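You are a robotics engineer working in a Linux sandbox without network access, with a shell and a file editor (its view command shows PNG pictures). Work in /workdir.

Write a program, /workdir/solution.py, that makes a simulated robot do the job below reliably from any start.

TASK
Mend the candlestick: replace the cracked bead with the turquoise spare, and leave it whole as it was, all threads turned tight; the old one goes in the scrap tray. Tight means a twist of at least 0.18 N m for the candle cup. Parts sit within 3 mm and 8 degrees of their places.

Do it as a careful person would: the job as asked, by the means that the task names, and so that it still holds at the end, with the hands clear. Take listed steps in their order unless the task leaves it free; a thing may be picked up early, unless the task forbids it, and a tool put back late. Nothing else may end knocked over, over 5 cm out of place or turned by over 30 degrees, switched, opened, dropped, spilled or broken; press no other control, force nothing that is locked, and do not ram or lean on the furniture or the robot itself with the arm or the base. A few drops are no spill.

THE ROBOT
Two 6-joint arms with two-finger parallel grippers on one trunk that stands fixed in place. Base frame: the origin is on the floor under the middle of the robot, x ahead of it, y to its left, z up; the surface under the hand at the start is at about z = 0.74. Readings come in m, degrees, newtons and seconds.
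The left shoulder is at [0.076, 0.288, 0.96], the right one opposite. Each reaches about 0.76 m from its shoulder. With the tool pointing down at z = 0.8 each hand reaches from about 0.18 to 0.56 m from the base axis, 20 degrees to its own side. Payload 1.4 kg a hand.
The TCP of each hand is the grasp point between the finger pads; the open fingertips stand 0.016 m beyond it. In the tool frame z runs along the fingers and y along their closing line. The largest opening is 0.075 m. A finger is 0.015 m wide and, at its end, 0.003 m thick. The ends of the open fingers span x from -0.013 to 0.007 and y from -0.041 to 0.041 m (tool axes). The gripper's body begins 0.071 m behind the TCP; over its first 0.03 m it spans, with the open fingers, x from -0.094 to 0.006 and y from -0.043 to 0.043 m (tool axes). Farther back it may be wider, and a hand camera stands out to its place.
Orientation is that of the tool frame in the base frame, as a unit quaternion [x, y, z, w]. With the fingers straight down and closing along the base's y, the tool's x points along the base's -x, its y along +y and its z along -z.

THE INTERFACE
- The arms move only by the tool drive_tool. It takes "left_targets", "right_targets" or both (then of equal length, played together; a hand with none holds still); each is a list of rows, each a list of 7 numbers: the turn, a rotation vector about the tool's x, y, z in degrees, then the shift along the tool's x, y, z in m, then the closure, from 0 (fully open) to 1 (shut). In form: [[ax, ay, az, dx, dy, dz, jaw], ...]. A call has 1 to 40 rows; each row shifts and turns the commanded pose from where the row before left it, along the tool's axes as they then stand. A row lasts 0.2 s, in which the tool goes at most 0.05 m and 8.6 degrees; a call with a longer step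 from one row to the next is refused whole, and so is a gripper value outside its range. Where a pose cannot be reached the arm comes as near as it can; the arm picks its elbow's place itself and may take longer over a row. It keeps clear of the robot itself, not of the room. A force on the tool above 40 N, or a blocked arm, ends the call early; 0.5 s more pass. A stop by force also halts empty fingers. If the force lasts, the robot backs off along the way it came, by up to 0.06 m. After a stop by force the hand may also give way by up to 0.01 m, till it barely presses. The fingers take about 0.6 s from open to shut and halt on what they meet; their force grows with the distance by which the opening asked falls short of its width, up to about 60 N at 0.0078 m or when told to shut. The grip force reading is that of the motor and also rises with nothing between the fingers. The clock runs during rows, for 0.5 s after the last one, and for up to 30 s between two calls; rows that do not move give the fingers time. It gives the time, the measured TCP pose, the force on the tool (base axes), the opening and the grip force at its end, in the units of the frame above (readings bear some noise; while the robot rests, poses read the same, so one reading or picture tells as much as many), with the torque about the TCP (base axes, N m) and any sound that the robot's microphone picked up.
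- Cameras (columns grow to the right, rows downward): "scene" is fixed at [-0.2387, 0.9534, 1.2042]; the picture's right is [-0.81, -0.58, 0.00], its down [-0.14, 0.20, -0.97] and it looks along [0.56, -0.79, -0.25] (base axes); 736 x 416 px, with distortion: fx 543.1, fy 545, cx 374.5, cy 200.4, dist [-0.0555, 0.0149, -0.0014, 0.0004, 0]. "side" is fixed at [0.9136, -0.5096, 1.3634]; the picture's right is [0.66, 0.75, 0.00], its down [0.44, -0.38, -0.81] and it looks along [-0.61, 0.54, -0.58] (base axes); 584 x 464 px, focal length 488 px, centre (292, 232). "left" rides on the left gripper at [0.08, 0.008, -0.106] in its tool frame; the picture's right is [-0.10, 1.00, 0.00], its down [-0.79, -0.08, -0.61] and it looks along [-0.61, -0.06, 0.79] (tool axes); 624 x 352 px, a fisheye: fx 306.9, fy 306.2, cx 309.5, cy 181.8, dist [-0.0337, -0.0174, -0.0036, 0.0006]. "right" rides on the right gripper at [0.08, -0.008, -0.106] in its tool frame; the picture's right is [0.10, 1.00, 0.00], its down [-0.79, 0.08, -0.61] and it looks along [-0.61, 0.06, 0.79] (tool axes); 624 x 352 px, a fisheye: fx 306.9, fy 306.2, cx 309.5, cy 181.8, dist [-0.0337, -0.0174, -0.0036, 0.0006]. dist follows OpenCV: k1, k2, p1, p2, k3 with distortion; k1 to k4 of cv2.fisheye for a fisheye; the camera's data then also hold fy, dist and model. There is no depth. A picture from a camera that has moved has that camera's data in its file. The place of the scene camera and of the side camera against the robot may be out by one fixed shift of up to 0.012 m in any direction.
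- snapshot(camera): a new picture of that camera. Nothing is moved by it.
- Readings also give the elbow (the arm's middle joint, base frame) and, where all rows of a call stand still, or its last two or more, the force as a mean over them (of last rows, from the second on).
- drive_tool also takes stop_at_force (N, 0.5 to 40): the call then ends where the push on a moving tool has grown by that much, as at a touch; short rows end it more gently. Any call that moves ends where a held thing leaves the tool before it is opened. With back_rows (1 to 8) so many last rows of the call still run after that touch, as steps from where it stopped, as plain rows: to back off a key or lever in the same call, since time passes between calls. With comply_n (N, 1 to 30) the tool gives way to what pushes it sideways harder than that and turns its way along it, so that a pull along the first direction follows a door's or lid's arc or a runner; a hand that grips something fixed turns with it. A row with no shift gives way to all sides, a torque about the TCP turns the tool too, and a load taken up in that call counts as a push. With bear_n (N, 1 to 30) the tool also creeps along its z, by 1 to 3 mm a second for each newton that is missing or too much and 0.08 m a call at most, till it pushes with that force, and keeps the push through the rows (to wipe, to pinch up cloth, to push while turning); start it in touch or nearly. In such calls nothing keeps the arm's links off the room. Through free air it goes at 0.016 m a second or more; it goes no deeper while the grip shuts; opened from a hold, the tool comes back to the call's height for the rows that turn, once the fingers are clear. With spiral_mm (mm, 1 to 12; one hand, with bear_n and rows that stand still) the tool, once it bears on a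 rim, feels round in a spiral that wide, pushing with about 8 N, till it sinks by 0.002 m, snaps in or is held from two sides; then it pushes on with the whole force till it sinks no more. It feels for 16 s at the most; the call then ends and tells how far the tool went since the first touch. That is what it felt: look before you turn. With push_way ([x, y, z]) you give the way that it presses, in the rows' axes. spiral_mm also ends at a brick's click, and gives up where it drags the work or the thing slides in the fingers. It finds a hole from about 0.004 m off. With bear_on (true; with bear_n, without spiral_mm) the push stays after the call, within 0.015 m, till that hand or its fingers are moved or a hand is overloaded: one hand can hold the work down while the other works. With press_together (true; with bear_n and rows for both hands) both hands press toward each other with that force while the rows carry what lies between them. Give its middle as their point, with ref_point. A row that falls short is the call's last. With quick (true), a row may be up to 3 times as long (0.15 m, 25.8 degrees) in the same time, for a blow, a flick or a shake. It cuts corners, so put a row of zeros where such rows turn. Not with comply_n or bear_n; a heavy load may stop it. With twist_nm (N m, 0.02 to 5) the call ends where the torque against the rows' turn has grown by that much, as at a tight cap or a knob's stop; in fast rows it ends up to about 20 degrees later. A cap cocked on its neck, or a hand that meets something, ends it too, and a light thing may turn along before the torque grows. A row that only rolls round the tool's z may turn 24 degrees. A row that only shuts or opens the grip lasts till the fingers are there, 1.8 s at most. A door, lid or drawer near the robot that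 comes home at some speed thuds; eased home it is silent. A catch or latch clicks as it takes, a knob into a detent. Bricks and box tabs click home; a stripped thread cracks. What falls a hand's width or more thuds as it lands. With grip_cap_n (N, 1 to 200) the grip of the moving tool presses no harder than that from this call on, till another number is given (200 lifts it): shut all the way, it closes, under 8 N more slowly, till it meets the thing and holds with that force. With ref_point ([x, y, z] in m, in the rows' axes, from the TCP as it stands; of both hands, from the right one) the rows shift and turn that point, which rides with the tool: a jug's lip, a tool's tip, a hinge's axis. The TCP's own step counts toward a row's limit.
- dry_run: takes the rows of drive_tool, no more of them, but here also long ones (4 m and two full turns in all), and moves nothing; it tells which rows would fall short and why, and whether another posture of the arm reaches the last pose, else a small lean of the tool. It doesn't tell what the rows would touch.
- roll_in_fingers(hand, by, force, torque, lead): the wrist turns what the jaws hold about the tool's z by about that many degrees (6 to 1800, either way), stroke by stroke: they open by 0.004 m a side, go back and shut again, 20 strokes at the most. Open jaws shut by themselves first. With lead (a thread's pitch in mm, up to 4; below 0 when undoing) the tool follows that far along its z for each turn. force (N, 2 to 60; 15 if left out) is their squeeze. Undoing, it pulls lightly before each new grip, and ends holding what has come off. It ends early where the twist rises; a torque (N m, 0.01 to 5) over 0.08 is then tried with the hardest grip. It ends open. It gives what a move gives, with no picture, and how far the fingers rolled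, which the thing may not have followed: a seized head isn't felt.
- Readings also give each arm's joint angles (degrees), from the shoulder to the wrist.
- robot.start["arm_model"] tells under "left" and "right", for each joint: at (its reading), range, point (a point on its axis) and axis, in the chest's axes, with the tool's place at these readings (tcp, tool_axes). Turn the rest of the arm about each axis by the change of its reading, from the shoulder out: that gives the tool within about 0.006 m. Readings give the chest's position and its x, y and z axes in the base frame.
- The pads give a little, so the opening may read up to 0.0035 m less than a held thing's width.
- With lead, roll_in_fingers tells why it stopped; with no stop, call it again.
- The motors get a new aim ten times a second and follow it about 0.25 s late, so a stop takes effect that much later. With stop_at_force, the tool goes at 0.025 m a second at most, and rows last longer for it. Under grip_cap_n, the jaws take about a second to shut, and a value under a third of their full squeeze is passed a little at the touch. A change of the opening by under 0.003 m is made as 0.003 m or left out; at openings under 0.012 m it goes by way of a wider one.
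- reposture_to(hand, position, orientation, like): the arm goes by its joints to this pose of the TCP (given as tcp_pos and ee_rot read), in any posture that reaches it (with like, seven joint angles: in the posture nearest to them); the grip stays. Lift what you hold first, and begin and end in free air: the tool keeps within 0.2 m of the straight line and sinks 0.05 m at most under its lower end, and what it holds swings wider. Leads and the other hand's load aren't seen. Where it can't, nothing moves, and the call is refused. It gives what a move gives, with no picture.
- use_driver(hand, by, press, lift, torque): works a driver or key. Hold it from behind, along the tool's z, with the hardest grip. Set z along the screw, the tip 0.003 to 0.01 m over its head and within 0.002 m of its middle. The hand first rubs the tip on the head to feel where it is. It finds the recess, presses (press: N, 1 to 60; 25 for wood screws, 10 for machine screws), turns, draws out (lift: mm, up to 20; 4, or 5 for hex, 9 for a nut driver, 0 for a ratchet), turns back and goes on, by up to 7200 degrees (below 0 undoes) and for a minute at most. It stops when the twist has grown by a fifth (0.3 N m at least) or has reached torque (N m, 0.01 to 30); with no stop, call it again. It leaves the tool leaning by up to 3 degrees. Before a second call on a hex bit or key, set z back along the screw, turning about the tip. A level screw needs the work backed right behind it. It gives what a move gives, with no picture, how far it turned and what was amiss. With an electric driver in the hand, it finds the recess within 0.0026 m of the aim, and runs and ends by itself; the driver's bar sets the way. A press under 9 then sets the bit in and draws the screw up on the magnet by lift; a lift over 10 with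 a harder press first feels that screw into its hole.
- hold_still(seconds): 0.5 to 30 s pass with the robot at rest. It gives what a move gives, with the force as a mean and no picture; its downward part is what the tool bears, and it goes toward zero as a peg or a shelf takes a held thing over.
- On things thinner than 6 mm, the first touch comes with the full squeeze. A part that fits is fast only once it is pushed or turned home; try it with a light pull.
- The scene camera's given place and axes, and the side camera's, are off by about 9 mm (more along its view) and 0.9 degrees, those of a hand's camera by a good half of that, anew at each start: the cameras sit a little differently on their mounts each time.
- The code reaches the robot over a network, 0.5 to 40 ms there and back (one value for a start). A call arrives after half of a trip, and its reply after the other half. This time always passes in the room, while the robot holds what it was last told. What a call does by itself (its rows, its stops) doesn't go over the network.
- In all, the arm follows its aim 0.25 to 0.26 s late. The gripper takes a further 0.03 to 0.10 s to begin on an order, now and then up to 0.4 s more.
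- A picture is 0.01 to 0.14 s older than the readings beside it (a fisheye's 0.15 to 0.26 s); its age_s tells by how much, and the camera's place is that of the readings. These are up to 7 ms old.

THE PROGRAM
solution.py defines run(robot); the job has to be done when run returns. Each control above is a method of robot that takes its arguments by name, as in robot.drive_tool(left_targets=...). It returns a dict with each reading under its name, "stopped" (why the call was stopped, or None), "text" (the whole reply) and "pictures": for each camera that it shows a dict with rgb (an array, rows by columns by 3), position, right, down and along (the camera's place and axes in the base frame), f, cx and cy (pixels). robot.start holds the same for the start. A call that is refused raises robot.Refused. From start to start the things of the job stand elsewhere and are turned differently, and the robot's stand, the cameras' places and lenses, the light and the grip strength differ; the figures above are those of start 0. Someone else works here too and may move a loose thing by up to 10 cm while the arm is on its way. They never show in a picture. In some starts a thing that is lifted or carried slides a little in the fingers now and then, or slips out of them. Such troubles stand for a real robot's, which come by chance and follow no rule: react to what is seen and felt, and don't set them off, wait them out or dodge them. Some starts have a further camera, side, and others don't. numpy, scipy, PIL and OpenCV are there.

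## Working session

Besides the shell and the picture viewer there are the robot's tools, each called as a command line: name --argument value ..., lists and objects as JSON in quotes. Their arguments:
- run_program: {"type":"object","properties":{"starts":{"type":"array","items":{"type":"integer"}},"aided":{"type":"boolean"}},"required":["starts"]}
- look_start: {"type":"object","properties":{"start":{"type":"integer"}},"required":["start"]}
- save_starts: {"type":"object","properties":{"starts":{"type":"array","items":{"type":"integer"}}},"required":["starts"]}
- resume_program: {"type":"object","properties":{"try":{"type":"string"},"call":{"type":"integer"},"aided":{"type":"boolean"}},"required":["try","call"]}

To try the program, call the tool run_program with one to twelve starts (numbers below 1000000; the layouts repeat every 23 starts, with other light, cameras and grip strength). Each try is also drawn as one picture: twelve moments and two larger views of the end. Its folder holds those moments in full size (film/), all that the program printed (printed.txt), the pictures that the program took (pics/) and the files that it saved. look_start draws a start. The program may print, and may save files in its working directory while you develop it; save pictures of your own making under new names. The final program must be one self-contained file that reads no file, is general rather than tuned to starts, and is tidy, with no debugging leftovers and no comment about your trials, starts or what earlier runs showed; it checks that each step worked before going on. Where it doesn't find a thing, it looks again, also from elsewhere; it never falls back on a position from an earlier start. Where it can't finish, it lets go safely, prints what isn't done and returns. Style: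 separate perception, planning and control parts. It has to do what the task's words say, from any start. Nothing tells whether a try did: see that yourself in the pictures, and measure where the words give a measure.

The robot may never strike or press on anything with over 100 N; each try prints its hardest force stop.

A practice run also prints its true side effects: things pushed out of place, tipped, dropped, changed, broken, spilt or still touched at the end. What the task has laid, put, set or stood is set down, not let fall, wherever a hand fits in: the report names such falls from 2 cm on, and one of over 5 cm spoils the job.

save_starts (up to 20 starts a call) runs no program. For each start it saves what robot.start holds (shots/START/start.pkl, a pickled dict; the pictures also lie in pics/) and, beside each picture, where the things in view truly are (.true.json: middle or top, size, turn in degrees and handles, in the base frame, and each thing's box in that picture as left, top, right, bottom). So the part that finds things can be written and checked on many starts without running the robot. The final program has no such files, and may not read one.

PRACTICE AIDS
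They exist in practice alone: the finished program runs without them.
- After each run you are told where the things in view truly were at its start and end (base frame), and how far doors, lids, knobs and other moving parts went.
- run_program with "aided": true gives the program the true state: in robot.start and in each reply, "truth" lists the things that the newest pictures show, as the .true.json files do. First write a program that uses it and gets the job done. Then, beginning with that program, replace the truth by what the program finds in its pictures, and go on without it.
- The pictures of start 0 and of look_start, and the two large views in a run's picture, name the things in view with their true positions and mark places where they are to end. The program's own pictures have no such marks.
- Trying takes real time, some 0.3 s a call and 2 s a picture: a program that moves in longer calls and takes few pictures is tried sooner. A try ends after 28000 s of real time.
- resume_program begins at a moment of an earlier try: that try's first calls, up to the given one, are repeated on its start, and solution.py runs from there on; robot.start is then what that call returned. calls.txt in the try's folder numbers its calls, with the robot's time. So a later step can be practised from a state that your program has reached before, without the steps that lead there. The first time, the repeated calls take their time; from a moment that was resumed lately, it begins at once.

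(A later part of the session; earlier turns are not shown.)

View /workdir/pics/z.png

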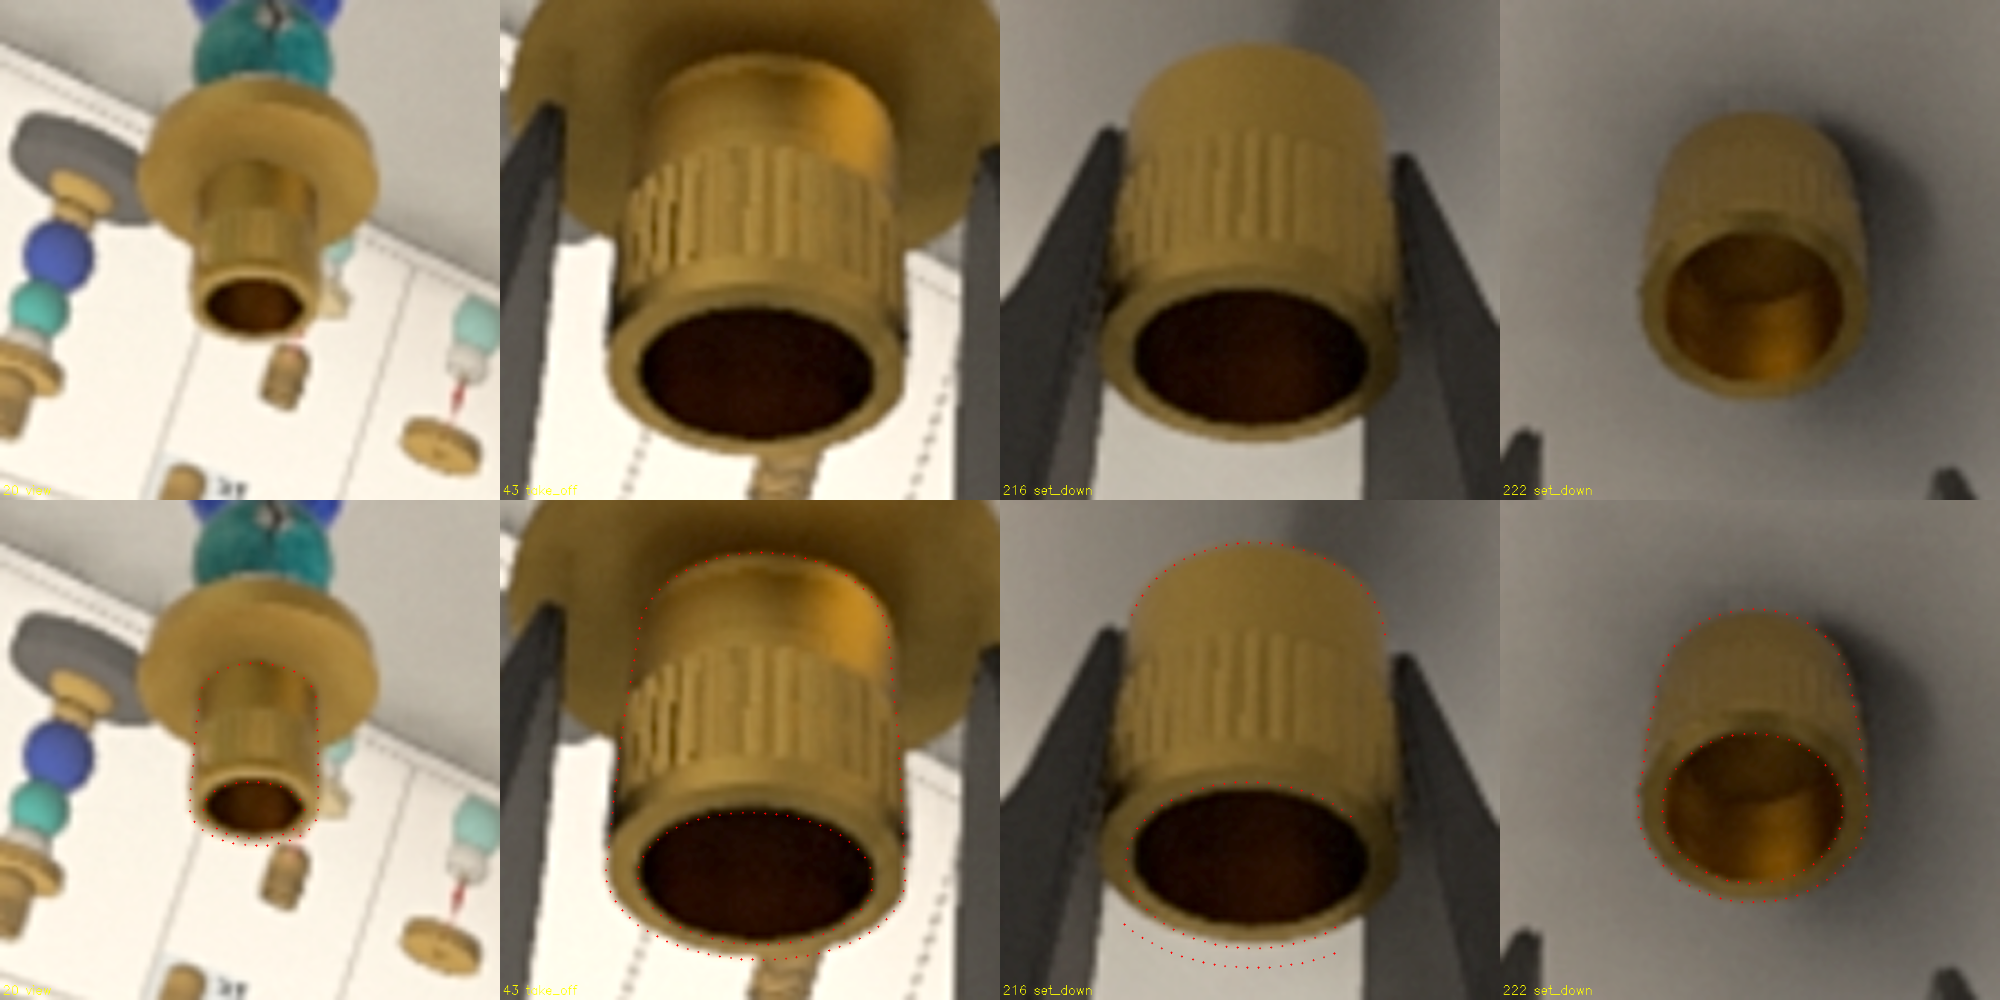

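```bash
cd /workdir; ls; ls src dev runs; wc -l src/*; cat src/a_base.py src/b_see.py
```

```text
a1.py
a10.py
a11.py
a2.py
a3.py
a4.py
a5.py
a6.py
a7.py
a8.py
a9.py
dev
lst.py
pics
runs
shots
solution.py
src
start0
dev:
build.sh
cal0.py
e1.py
e2.py
e3.py
e3b.py
e4.py
edges.pkl
hook.py
lay.py
lib0.py
obs10.pkl
obs44.pkl
obs8.pkl
plot.py
show.py
t1.py
t2.py
t3.py
vis0.py

runs:
003_start3
004_start10
004_start44
004_start8
005_start10
005_start8
006_start10
007_start10
008_start10
009_start10
010_start10
011_start10
012_start10
013_start10
014_start10
015_start10
016_start10
017_start10
018_start10
019_start10
020_start10
021_start10
022_start10
023_start100
023_start102
023_start92

src:
a_base.py
b_see.py
c_plan.py
c_plan2.py
d_arm.py
e_job.py
  139 src/a_base.py
  390 src/b_see.py
  117 src/c_plan.py
  228 src/c_plan2.py
  198 src/d_arm.py
  541 src/e_job.py
 1613 total
"""Mend the candlestick: swap its cracked bead for the turquoise spare.

The file has four parts: the shapes of the things, perception (contour fits in the
pictures), planning (arm model, calibration, clearance) and control (arm moves and the job).
Lengths are in metres and angles in radians unless a name or comment says otherwise.
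"""
import itertools
from collections import namedtuple

import cv2
import numpy as np
from scipy.spatial.transform import Rotation

MM = 1e-3
DEG = np.pi / 180
UP = np.array([0.0, 0.0, 1.0])
TABLE_Z = 0.74          # rough height of the table; calibration refines it
MAX_OPENING = 0.075


class Trouble(Exception):
    """A step could not be done."""


def rot(vector):
    return cv2.Rodrigues(np.asarray(vector, float))[0]


def rot_log(matrix):
    return Rotation.from_matrix(matrix).as_rotvec()


def frame(position, rotation=np.eye(3)):
    pose = np.eye(4)
    pose[:3, :3], pose[:3, 3] = rotation, position
    return pose


def inverse(pose):
    return frame(-pose[:3, :3].T @ pose[:3, 3], pose[:3, :3].T)


def apply(pose, points):
    return points @ pose[:3, :3].T + pose[:3, 3]


def turn_about(point, vector):
    rotation = rot(vector)
    return frame(point - rotation @ point, rotation)


def unit(vectors):
    return vectors / (np.linalg.norm(vectors, axis=-1, keepdims=True) + 1e-12)


def ramp(value, zero, one):
    return np.clip((value - zero) / (one - zero), 0, 1)


def heading(angle):
    return np.array([np.cos(angle), np.sin(angle), 0.0])


def flat_distance(a, b):
    return np.linalg.norm((np.asarray(a) - b)[..., :2], axis=-1)


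def angle_between(a, b):
    return np.arccos(np.clip(unit(a) @ unit(b), -1, 1))


def upright(axis):
    """The least rotation that takes z to this axis."""
    return rot(unit(np.cross(UP, axis)) * angle_between(UP, axis))


# ======================================================================================
# Shapes
# ======================================================================================

RING = np.linspace(0, 2 * np.pi, 72, endpoint=False)


def rings(profile):
    """Points of the surface that a profile of (radius, height) pairs sweeps round z."""
    r, z = np.asarray(profile, float).T
    return np.stack([np.outer(r, np.cos(RING)), np.outer(r, np.sin(RING)),
                     np.outer(z, np.ones_like(RING))], -1).reshape(-1, 3)


def ball_profile(diameter, height):
    z = diameter / 2 * np.sin(np.linspace(-1, 1, 13) * np.arcsin(height / diameter))
    return np.c_[np.sqrt(diameter ** 2 / 4 - z ** 2), z + height / 2]


class Part:
    """A convex turned part. Its frame lies in the middle of its underside; sizes come in mm."""

    def __init__(self, name, profile, colour, seat, hole=None, waist=None):
        profile = np.array(profile, float) * MM
        self.name, self.colour = name, colour
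        self.seat = seat * MM                       # height of its underside in the candlestick
        self.radius, self.height = profile.max(0)
        self.waist = self.height / 2 if waist is None else waist * MM   # where the fingers take it
        self.surface = rings(profile)
        self.hole = None if hole is None else rings([np.array(hole) * MM])


FOOT = Part("foot", [(49, 0), (50, 1), (50, 20), (48, 22)], "dark", 0)
COLLAR = Part("collar", [(22, 0), (20, 5), (12, 12)], "brass", 22)
SPACER = Part("brass spacer", ball_profile(28, 12), "brass", 34)
GLOBE = Part("lapis globe", ball_profile(44, 37), "blue", 46)
CRACKED = Part("cracked bead", ball_profile(36, 30), "teal", 83, (3.5, 30))
SPARE = Part("turquoise spare", ball_profile(36, 30), "teal", 83, (3.5, 30))
RONDELLE = Part("rondelle", ball_profile(29, 14), "pale", 113, (3.5, 14))
PAN = Part("drip pan", [(12, 0), (28, 3), (28, 12)], "brass", 127, (3.7, 12), 7.5)
CUP = Part("candle cup", [(10, 0), (13.5, 3), (14, 18), (14, 34)], "brass", 139, (11, 34), 20)
STEM = [FOOT, COLLAR, SPACER, GLOBE]
ROD_TOP = 148 * MM
TRAY_SIZE = np.array([0.12, 0.10, 0.03])
TRAY_FLOOR = 4 * MM     # height of the floors of the tray and of the spares dish


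def with_rod(stack):
    """The stacked parts and the piece of the rod that stands out of them."""
    top = stack[-1].seat + stack[-1].height
    if top > ROD_TOP:
        return stack
    length = (ROD_TOP - top) / MM
    return stack + [Part("rod", [(3, 0), (3, length - 1), (2, length)], "brass", top / MM)]


# Outline of one finger as its camera sees it, from the outer heel over the tip to the inner
# heel (tool axes; y counts from the pad).
FINGER = MM * np.array([[7.7, 22.7, -50.6], [7.5, 7.5, -13.6], [7.4, 2.7, 14.1], [6.7, 0, 14.0],
                        [-3.8, 0, 13.9], [-16.5, 0, 0.6], [-38.5, 0, -33.2]])
FINGER_HEEL = MM * np.array([[8, 27, -57], [8, 29, -68], [8, -1, -68], [-60, -1, -68]])
FINGER_REACH = 16 * MM


# ======================================================================================
# Perception
# ======================================================================================

Fit = namedtuple("Fit", "pose pivot information score count")


class Picture:
    """A camera picture, white-balanced on the grey surroundings, with its lens."""

    def __init__(self, data):
        self.height, self.width = data["rgb"].shape[:2]
        self.focal = np.array([data["f"], data.get("fy", data["f"])])
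        self.centre = np.array([data["cx"], data["cy"]])
        self.dist = np.array(data.get("dist", np.zeros(5)), float)
        self.fisheye = data.get("model") == "fisheye"
        axes = Rotation.from_matrix(np.c_[data["right"], data["down"], data["along"]])
        self.pose = frame(data["position"], axes.as_matrix())   # refined later for hand cameras
        self.hidden = np.zeros((self.height, self.width), np.uint8)
        rgb = data["rgb"].astype(np.float32)
        coarse = cv2.GaussianBlur(rgb, (0, 0), 2)[::4, ::4].reshape(-1, 3)
        level = coarse.mean(1)
        grey = coarse[(level > 0.3 * np.percentile(level, 90)) & (np.ptp(coarse, axis=1) < 0.35 * level)]
        rgb /= np.median(grey if len(grey) else coarse, axis=0) + 1e-3
        self.colours = cv2.GaussianBlur(rgb, (0, 0), 0.6)
        self.linear = cv2.GaussianBlur(rgb ** 2.2, (0, 0), 0.6)
        self.maps = {}

    def project(self, points, pose=None):
        """Pixels of points; pose is the camera's in the points' frame."""
        p = apply(inverse(self.pose if pose is None else pose), points)
        if self.fisheye:
            radius = np.hypot(p[..., 0], p[..., 1]) + 1e-12
            angle = np.arctan2(radius, p[..., 2])
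            bent = angle * np.polyval([*self.dist[::-1], 1], np.minimum(angle, 1.3) ** 2)
            return self.centre + self.focal * p[..., :2] * (bent / radius)[..., None]
        depth = np.maximum(p[..., 2], 1e-3)
        x, y = p[..., 0] / depth, p[..., 1] / depth
        r2 = np.minimum(x * x + y * y, 2.0)
        k1, k2, p1, p2, k3 = self.dist
        gain = np.polyval([k3, k2, k1, 1], r2)
        return self.centre + self.focal * np.stack([x * gain + 2 * p1 * x * y + p2 * (r2 + 2 * x * x),
                                                    y * gain + 2 * p2 * x * y + p1 * (r2 + 2 * y * y)], -1)

    def on_plane(self, pixels, z):
        """Where the rays through these pixels meet the level plane at height z (NaN if nowhere)."""
        matrix = np.array([[self.focal[0], 0, self.centre[0]], [0, self.focal[1], self.centre[1]], [0, 0, 1]])
        undistort = cv2.fisheye.undistortPoints if self.fisheye else cv2.undistortPoints
        flat = undistort(np.asarray(pixels, float).reshape(-1, 1, 2), matrix, self.dist)[:, 0]
        rays = unit(np.c_[flat, np.ones(len(flat))]) @ self.pose[:3, :3].T
        fall = np.where(rays[:, 2] < -0.05, rays[:, 2], np.nan)
        return self.pose[:3, 3] + rays * ((z - self.pose[2, 3]) / fall)[:, None]

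    def shows(self, pixels):
        """Which pixels lie in the picture and aren't hidden by the hand."""
        inside = np.all((pixels > 4) & (pixels < [self.width - 5, self.height - 5]), axis=-1)
        column, row = np.round(pixels[inside]).astype(int).T
        inside[inside] = self.hidden[row, column] == 0
        return inside

    def likeness(self, colour):
        """For each pixel, how much it looks like this colour (0 to 1)."""
        if colour not in self.maps:
            image = cv2.GaussianBlur(self.colours, (0, 0), 0.8)
            r, g, b = np.moveaxis(image / (image.max(2, keepdims=True) + 0.12), 2, 0)
            self.maps[colour] = {
                "brass": lambda: ramp(np.minimum(r - b, 2.5 * (g - b)), 0.12, 0.4),
                "blue": lambda: ramp(b - np.maximum(r, g), 0.08, 0.3),
                "teal": lambda: ramp(np.minimum(g - r, 2 * (b - r)), 0.1, 0.35) * ramp(g - 0.55 * b, 0, 0.15),
                "red": lambda: ramp(r - np.maximum(g, b), 0.25, 0.45) * ramp(g - b, 0.25, 0.12),
                "pale": lambda: ramp(np.ptp([r, g, b], axis=0), 0.3, 0.12),
                "dark": lambda: ramp(image.mean(2), 1.6, 0),
            }[colour]().astype(np.float32)
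        return self.maps[colour]


def sample(image, pixels):
    grid = pixels.reshape(len(pixels), -1, 2).astype(np.float32)
    values = cv2.remap(image, grid[..., 0], grid[..., 1], cv2.INTER_LINEAR, borderMode=cv2.BORDER_REPLICATE)
    return values.reshape(pixels.shape[:-1] + image.shape[2:])


def paint(mask, polygon, margin):
    corners = [np.round(np.clip(polygon, -3000, 3000) * 8).astype(np.int32)]
    cv2.fillPoly(mask, corners, 1, shift=3)
    cv2.polylines(mask, corners, True, 1, 2 * margin, shift=3)


def find_edges(picture, pixels, normals, colour, reach):
    """Along each normal, the offset (px) and quality of the edge where this colour ends."""
    steps = np.arange(-reach - 3, reach + 3.1, 0.5)
    across = np.c_[-normals[:, 1], normals[:, 0]]
    grid = (pixels[:, None, None] + steps[:, None, None] * normals[:, None, None]
            + np.array([-1, 0, 1])[:, None] * across[:, None, None])
    steps = steps[6:-6]

    def slopes(image):
        values = sample(image, grid).mean(2)
        return values[:, 8:-4] - values[:, 4:-8]

    slope = slopes(picture.colours)
    light = slope.mean(2)
    strength = np.sqrt(light ** 2 + 4 * ((slope - light[..., None]) ** 2).mean(2))
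    likeness = sample(picture.likeness(colour), grid).mean(2)
    if colour == "dark":
        strength, gate = np.maximum(light, 0), ramp(likeness[:, 2:-10] - likeness[:, 10:-2], 0, 0.12)
    elif colour == "pale":
        gate = likeness[:, 1:-11]
    else:
        gate = ramp(likeness[:, 1:-11] - likeness[:, 11:-1], 0.1, 0.6)
    peak = np.zeros(strength.shape, bool)
    peak[:, 1:-1] = (strength[:, 1:-1] >= strength[:, :-2]) & (strength[:, 1:-1] > strength[:, 2:])
    quality = gate * ramp(strength, 0.03, 0.15) * peak
    rows = np.arange(len(pixels))
    best = np.argmax(quality * np.sqrt(strength) * np.exp(-(steps / reach) ** 2), axis=1)

    # Blur is symmetric in linear light, and hue isn't misled by shadows: refine there.
    slope = slopes(picture.linear)
    change = slope[rows, best]
    if colour not in ("dark", "pale"):
        change = change - 0.95 * change.mean(1, keepdims=True)
    strength = np.einsum("nkc,nc->nk", slope, change)
    near = np.abs(np.arange(len(steps)) - best[:, None]) <= 2
    top = np.clip(np.argmax(np.where(near, strength, -np.inf), axis=1), 1, len(steps) - 2)
    a, b, c = (strength[rows, top + k] for k in (-1, 0, 1))
    return steps[top] + 0.25 * np.clip((a - c) / np.minimum(a - 2 * b + c, -1e-9), -1, 1), quality[rows, best]


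def robust_step(jacobian, offsets, quality, reach, prior, pull):
    """One outlier-proof least-squares step; also gives its information and the residuals."""
    step = np.zeros(jacobian.shape[1])
    for widen in (3, 3, 1, 1, 1, 1, 1):
        residuals = offsets - jacobian @ step
        weights = 0.3 * quality / (1 + (residuals / (widen * max(0.5, reach / 5))) ** 2) ** 1.5
        information = jacobian.T @ (jacobian * weights[:, None])
        step = np.linalg.solve(information + prior, jacobian.T @ (weights * offsets) + prior @ pull)
    return step, information, offsets - jacobian @ step


def silhouette(picture, points, camera):
    """Evenly spaced outline points of a convex body: in its frame, as pixels, and their normals."""
    rays = points - camera[:3, 3]
    ahead = unit(rays.mean(0))
    right = unit(np.cross(camera[:3, 1], ahead))
    flat = np.c_[rays @ right, rays @ np.cross(ahead, right)] / (rays @ ahead)[:, None]
    hull = cv2.convexHull((flat * 1000).astype(np.float32), returnPoints=False)[:, 0]
    hull = np.r_[hull, hull[0]]
    length = np.r_[0, np.cumsum(np.linalg.norm(np.diff(flat[hull], axis=0), axis=1))]
    spots = np.linspace(0, length[-1], int(np.clip(length[-1] * picture.focal[0] / 2.5, 16, 160)), endpoint=False)
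    outline = np.stack([np.interp(spots, length, points[hull, k]) for k in range(3)], 1)
    pixels = picture.project(outline, camera)
    normals = unit(np.roll(pixels, -1, 0) - np.roll(pixels, 1, 0))[:, ::-1] * [1, -1]
    return outline, pixels, normals * np.sign(np.sum(normals * (pixels - pixels.mean(0))))


def visible_contours(picture, parts, camera):
    """The unhidden outline pieces of one part, or of several stacked as in the candlestick."""
    covered = np.zeros_like(picture.hidden)
    eye = camera[2, 3] + parts[0].seat
    pieces = []
    for part in sorted(parts, key=lambda p: max(p.seat - eye, eye - p.seat - p.height)):
        lift = UP * (part.seat - parts[0].seat)
        curves = [(*silhouette(picture, part.surface + lift, camera), part.colour)]
        if part is parts[-1] and part.hole is not None and eye > part.seat + part.height + 0.02:
            curves.append((*silhouette(picture, part.hole + lift, camera), "dark"))
        for points, pixels, normals, colour in curves:
            seen = picture.shows(pixels)
            column, row = np.round(pixels[seen]).astype(int).T
            seen[seen] = covered[row, column] == 0
            if seen.any():
                pieces.append((points[seen], pixels[seen], normals[seen], colour))
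        paint(covered, curves[0][1], 2)
    return pieces


def pose_offset(pose, other, pivot):
    """Shift of the pivot and lean of the axis that take one pose of a turned body to another."""
    relative = inverse(pose) @ other
    return np.r_[apply(relative, pivot) - pivot, -relative[1, 2], relative[0, 2]]


def fit_parts(picture, parts, guess, reach=10, lean=1 * DEG, rise=3 * MM, shift=0.03):
    """Fit the parts' outlines to the picture. Lean, rise and shift say how sure the guess is."""
    pivot = UP * (parts[-1].seat + parts[-1].height - parts[0].seat) / 2
    prior = np.diag(np.array([shift, shift, rise, lean, lean]) ** -2.0)
    pose = guess

    def nudged(step):
        return pose @ frame(step[:3]) @ turn_about(pivot, [step[3], step[4], 0])

    for span in [s for s in (24, 20, 16, 16, 12, 10, 8, 6, 4) if s <= reach] + [3, 3, 2.5, 2.5]:
        pieces = visible_contours(picture, parts, inverse(pose) @ picture.pose)
        if not pieces:
            return Fit(guess, pivot, np.zeros((5, 5)), 0.0, 0)
        points, pixels, normals = (np.vstack([piece[k] for piece in pieces]) for k in range(3))
        offsets, quality = np.hstack([find_edges(picture, *piece[1:], span) for piece in pieces])
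        jacobian = np.stack([np.sum((picture.project(apply(nudged(d), points)) - pixels) * normals, 1)
                             for d in np.eye(5) * 1e-5], 1) / 1e-5
        step, information, residuals = robust_step(jacobian, offsets, quality, span, prior,
                                                   pose_offset(pose, guess, pivot))
        pose = nudged(step)
    support = quality * (np.abs(residuals) < 1)
    return Fit(pose, pivot, information, support.mean(), support.sum())


def finger_outline(opening):
    """Points along both fingers' outlines and the outlines' directions there (tool frame)."""
    points, directions = [], []
    for side in (1, -1):
        corners = (FINGER + [0, opening / 2, 0]) * [1, side, 1]
        for a, b in zip(corners, corners[1:]):
            count = max(2, int(np.linalg.norm(b - a) / (2 * MM)))
            points += [a + (b - a) * (k + 0.5) / count for k in range(count)]
            directions += [(b - a) * side] * count
    return np.array(points), np.array(directions)


def fit_mount(shots, guess):
    """The hand camera's pose in the tool frame, from (picture, opening) pairs; and the fit's score."""
    prior = np.diag(np.array([5 * MM] * 3 + [0.5 * DEG] * 3) ** -2.0)

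    def mount(x):
        return frame(guess[:3, 3] + x[:3], rot(x[3:]) @ guess[:3, :3])

    def refine(x):
        for reach in (20, 16, 12, 8, 6, 4, 3, 3):
            jacobians, edges = [], []
            for picture, opening in shots:
                points, directions = finger_outline(opening)
                pixels = picture.project(points, mount(x))
                normals = unit(picture.project(points + directions * 0.01, mount(x)) - pixels)[:, ::-1] * [-1, 1]
                edges.append(find_edges(picture, pixels, normals, "dark", reach))
                jacobians.append(np.stack([np.sum((picture.project(points, mount(x + d)) - pixels) * normals, 1)
                                           for d in np.eye(6) * 1e-5], 1) / 1e-5)
            offsets, quality = np.hstack(edges)
            step, _, residuals = robust_step(np.vstack(jacobians), offsets, quality, reach, prior, -x)
            x = x + step
        return mount(x), np.mean(quality * (np.abs(residuals) < 0.7))

    starts = [np.zeros(6)] + [sign * 6 * MM * axis for axis in np.eye(6)[:3] for sign in (1, -1)]
    return max(map(refine, starts), key=lambda result: result[1])


def hide_hand(picture, mount, opening):
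    """Mark the fingers, the gripper's body and the lens's black corners as hidden."""
    picture.hidden[:] = 1
    cv2.circle(picture.hidden, tuple(np.round(picture.centre).astype(int)), int(picture.focal[0] * 0.98), 0, -1)
    for side in (1, -1):
        corners = (np.vstack([FINGER, FINGER_HEEL[::-1]]) + [0, opening / 2, 0]) * [1, side, 1]
        edge = np.vstack([np.linspace(a, b, 5) for a, b in zip(corners, np.roll(corners, -1, 0))])
        paint(picture.hidden, picture.project(edge, mount), 3)
    rack = picture.project(np.linspace([8 * MM, -0.06, -0.064], [8 * MM, 0.06, -0.064], 15), mount)
    paint(picture.hidden, np.vstack([rack, rack[::-1] + [0, 200]]), 3)


def hide_parts(picture, parts, pose, margin=3):
    """Mark what these parts cover as hidden."""
    for part in parts:
        points = part.surface + UP * (part.seat - parts[0].seat)
        paint(picture.hidden, silhouette(picture, points, inverse(pose) @ picture.pose)[1], margin)


def blobs(mask, least):
    """The middle and radius (px) of each patch of the mask, largest first."""
    _, labels, stats, _ = cv2.connectedComponentsWithStats(mask.astype(np.uint8))
    order = np.argsort(-stats[1:, cv2.CC_STAT_AREA])[:40] + 1
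    return [cv2.minEnclosingCircle(np.argwhere(labels == k)[:, ::-1].astype(np.float32))
            for k in order if stats[k, cv2.CC_STAT_AREA] >= least]


def likely_places(picture, part, floor_z):
    """Places on the plane floor_z where a patch has the colour and about the size of this part."""
    if part.colour == "pale":       # it looks like the table, so go by its dark hole
        level = picture.colours.mean(2)
        mask = (level < 0.6 * cv2.medianBlur((level * 100).clip(0, 255).astype(np.uint8), 21) / 100)
        radius, height, least = 3.5 * MM, part.height, 4
    else:
        mask = picture.likeness(part.colour) > 0.55
        radius, height, least = part.radius, part.height / 2, 20
    places = []
    for middle, pixels in blobs(mask & (picture.hidden == 0), least):
        place = picture.on_plane(middle, floor_z + height)[0]
        if 0.55 < pixels / picture.focal[0] * np.linalg.norm(place - picture.pose[:3, 3]) / radius < 1.9:
            places.append(place - UP * height)
    return places


def find_candlestick(picture, parts, table_z, doubt):
    """The best fit of the stacked parts anywhere on the table; doubt is that of the camera's angles."""
    fits = []
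    for place in likely_places(picture, GLOBE, table_z + GLOBE.seat)[:8]:
        guess = frame(place - UP * GLOBE.seat)
        fit = fit_parts(picture, parts, guess, 16, doubt, 3 * MM + 0.3 * doubt)
        standing = abs(fit.pose[2, 3] - table_z) < 0.01 + 0.6 * doubt
        if standing and angle_between(fit.pose[:3, 2], UP) < 2 * DEG + 3 * doubt and fit.score > 0.4:
            fits.append(fit)
    return max(fits, key=lambda fit: fit.count, default=None)


def find_hole(picture, part, centre):
    """The axis through a bead's centre on which its dark hole shows best, and the hole's contrast."""
    toward = unit(picture.pose[:3, 3] - centre)
    right = unit(np.cross(picture.pose[:3, 1], toward))
    a, b = np.meshgrid(*[np.linspace(-1.15, 1.15, 59)] * 2)
    lean = np.hypot(a, b)[np.hypot(a, b) < 1.15, None]
    axes = np.cos(lean) * toward + np.sinc(lean / np.pi) * (
        np.c_[a.ravel(), b.ravel()][np.hypot(a, b).ravel() < 1.15] @ [right, np.cross(toward, right)])
    u = unit(np.cross(axes, np.cross(toward, right)))
    circle = np.cos(RING[::6, None]) * u[:, None] + np.sin(RING[::6, None]) * np.cross(axes, u)[:, None]
    level = np.log(picture.colours[..., 1] + 0.03)
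    inside, around = (picture.project(centre + axes[:, None] * part.height / 2 + circle * r) for r in (2 * MM, 6 * MM))
    contrast = np.percentile(sample(level, around), 30, axis=1) - np.percentile(sample(level, inside), 70, axis=1)
    contrast[~picture.shows(inside).all(1)] = 0
    return axes[np.argmax(contrast)], contrast.max()


def fit_loose(picture, part, guess, rise=3 * MM, shift=0.03):
    """Fit a single part that may lean anyhow."""
    fit = fit_parts(picture, [part], guess, 12, 8 * DEG, rise, shift)
    if part.colour != "teal":
        return fit
    centre = apply(fit.pose, fit.pivot)     # a bead's outline is a ball's, so only its hole tells its axis
    axis, contrast = find_hole(picture, part, centre)
    if contrast < 0.35:
        return fit._replace(pose=frame(centre, upright(guess[:3, 0])) @ frame(-fit.pivot))
    axis = axis * np.sign(axis @ guess[:3, 2])
    return fit_parts(picture, [part], frame(centre, upright(axis)) @ frame(-fit.pivot), 4, 3 * DEG, rise, rise)


def find_loose(picture, part, table_z, doubt):
    """Fits of all that may be this part on the table or in the dish; doubt is that of the camera's angles."""
    fits = [fit_parts(picture, [part], frame(place), 10, 3 * DEG, 4 * MM + 0.3 * doubt)
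            for place in likely_places(picture, part, table_z + 2 * MM)
            if 0.1 < place[0] < 0.75 and abs(place[1]) < 0.7]
    return [fit for fit in fits if fit.score > 0.45 and abs(fit.pose[2, 3] - table_z) < 0.012 + 0.3 * doubt]


def agreed_places(sightings, tolerance):
    """From each picture's fits: the places that two pictures or more agree on, the surest first."""
    seen = [(k, apply(fit.pose, fit.pivot) - fit.pivot, fit) for k, fits in enumerate(sightings) for fit in fits]
    found = []
    for _, place, _ in seen:
        near = [(k, other, fit) for k, other, fit in seen if flat_distance(place, other) < tolerance]
        if len({k for k, _, _ in near}) > 1 and max(fit.score for _, _, fit in near) > 0.65:
            weights = [fit.count * fit.score ** 2 for _, _, fit in near]
            found.append((sum(weights), np.average([other for _, other, _ in near], axis=0, weights=weights)))
    return [place for _, place in sorted(found, key=lambda entry: -entry[0])]


CELL = 5 * MM
CELLS = np.stack(np.meshgrid(np.arange(0.1, 0.8, CELL), np.arange(-0.7, 0.7, CELL), 0, indexing="ij"), -1)[:, :, 0]


def from_above(picture, image, z):
    """An image's values at the table's cells raised to height z; NaN where the picture doesn't show them."""
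    pixels = picture.project(CELLS + UP * z)
    return np.where(picture.shows(pixels), sample(image.astype(np.float32), pixels), np.nan)


def clutter(picture, table_z):
    """For each cell: 1 where something other than smooth grey table shows, 0 where not, NaN if unseen."""
    image = cv2.GaussianBlur(picture.colours, (0, 0), 1.3)
    level = image.mean(2)
    slope = np.hypot(*np.gradient(level)) / (level + 0.3)
    odd = (slope > 0.02) | (np.ptp(image, axis=2) > 0.2 * level + 0.03) | (level < 0.3) | (level > 1.5)
    return from_above(picture, cv2.dilate(odd.astype(np.uint8), np.ones((3, 3))), table_z)


def bare_radius(picture, table_z):
    """For each cell, the radius of the round patch of bare table that the picture shows about it."""
    bare = np.pad(clutter(picture, table_z) < 0.5, 1).astype(np.uint8)
    return cv2.distanceTransform(bare, cv2.DIST_L2, 5)[1:-1, 1:-1] * CELL


def find_tray(picture, table_z):
    """The pose of the red scrap tray's underside, and the share of its outline that bears it out."""
    low, high = (from_above(picture, picture.likeness("red"), table_z + z) for z in (2 * MM, TRAY_SIZE[2] - 2 * MM))
    evidence = np.nan_to_num(2 * np.fmin(low, high) - 1).astype(np.float32)
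    offsets = np.stack(np.meshgrid(*[np.arange(-20, 21) * CELL] * 2, indexing="ij"), -1)
    best = (0.0, None, None)
    for yaw in np.arange(0, 180, 6) * DEG:
        beyond = np.max(np.abs(offsets @ rot(UP * yaw)[:2, :2]) - TRAY_SIZE[:2] / 2, axis=-1)
        inner, outer = beyond < 0, (beyond > 0) & (beyond < 0.015)
        inside, outside = (cv2.filter2D(evidence, -1, (k / k.sum()).astype(np.float32)) for k in (inner, outer))
        score = np.where(inside > 0.3, 0.7 * inside - 0.3 * outside, 0)
        cell = np.unravel_index(np.argmax(score), score.shape)
        best = max(best, (float(score[cell]), cell, yaw), key=lambda entry: entry[0])
    score, cell, yaw = best
    return (frame(CELLS[cell] + UP * table_z, rot(UP * yaw)) if score > 0.35 else None), score
```

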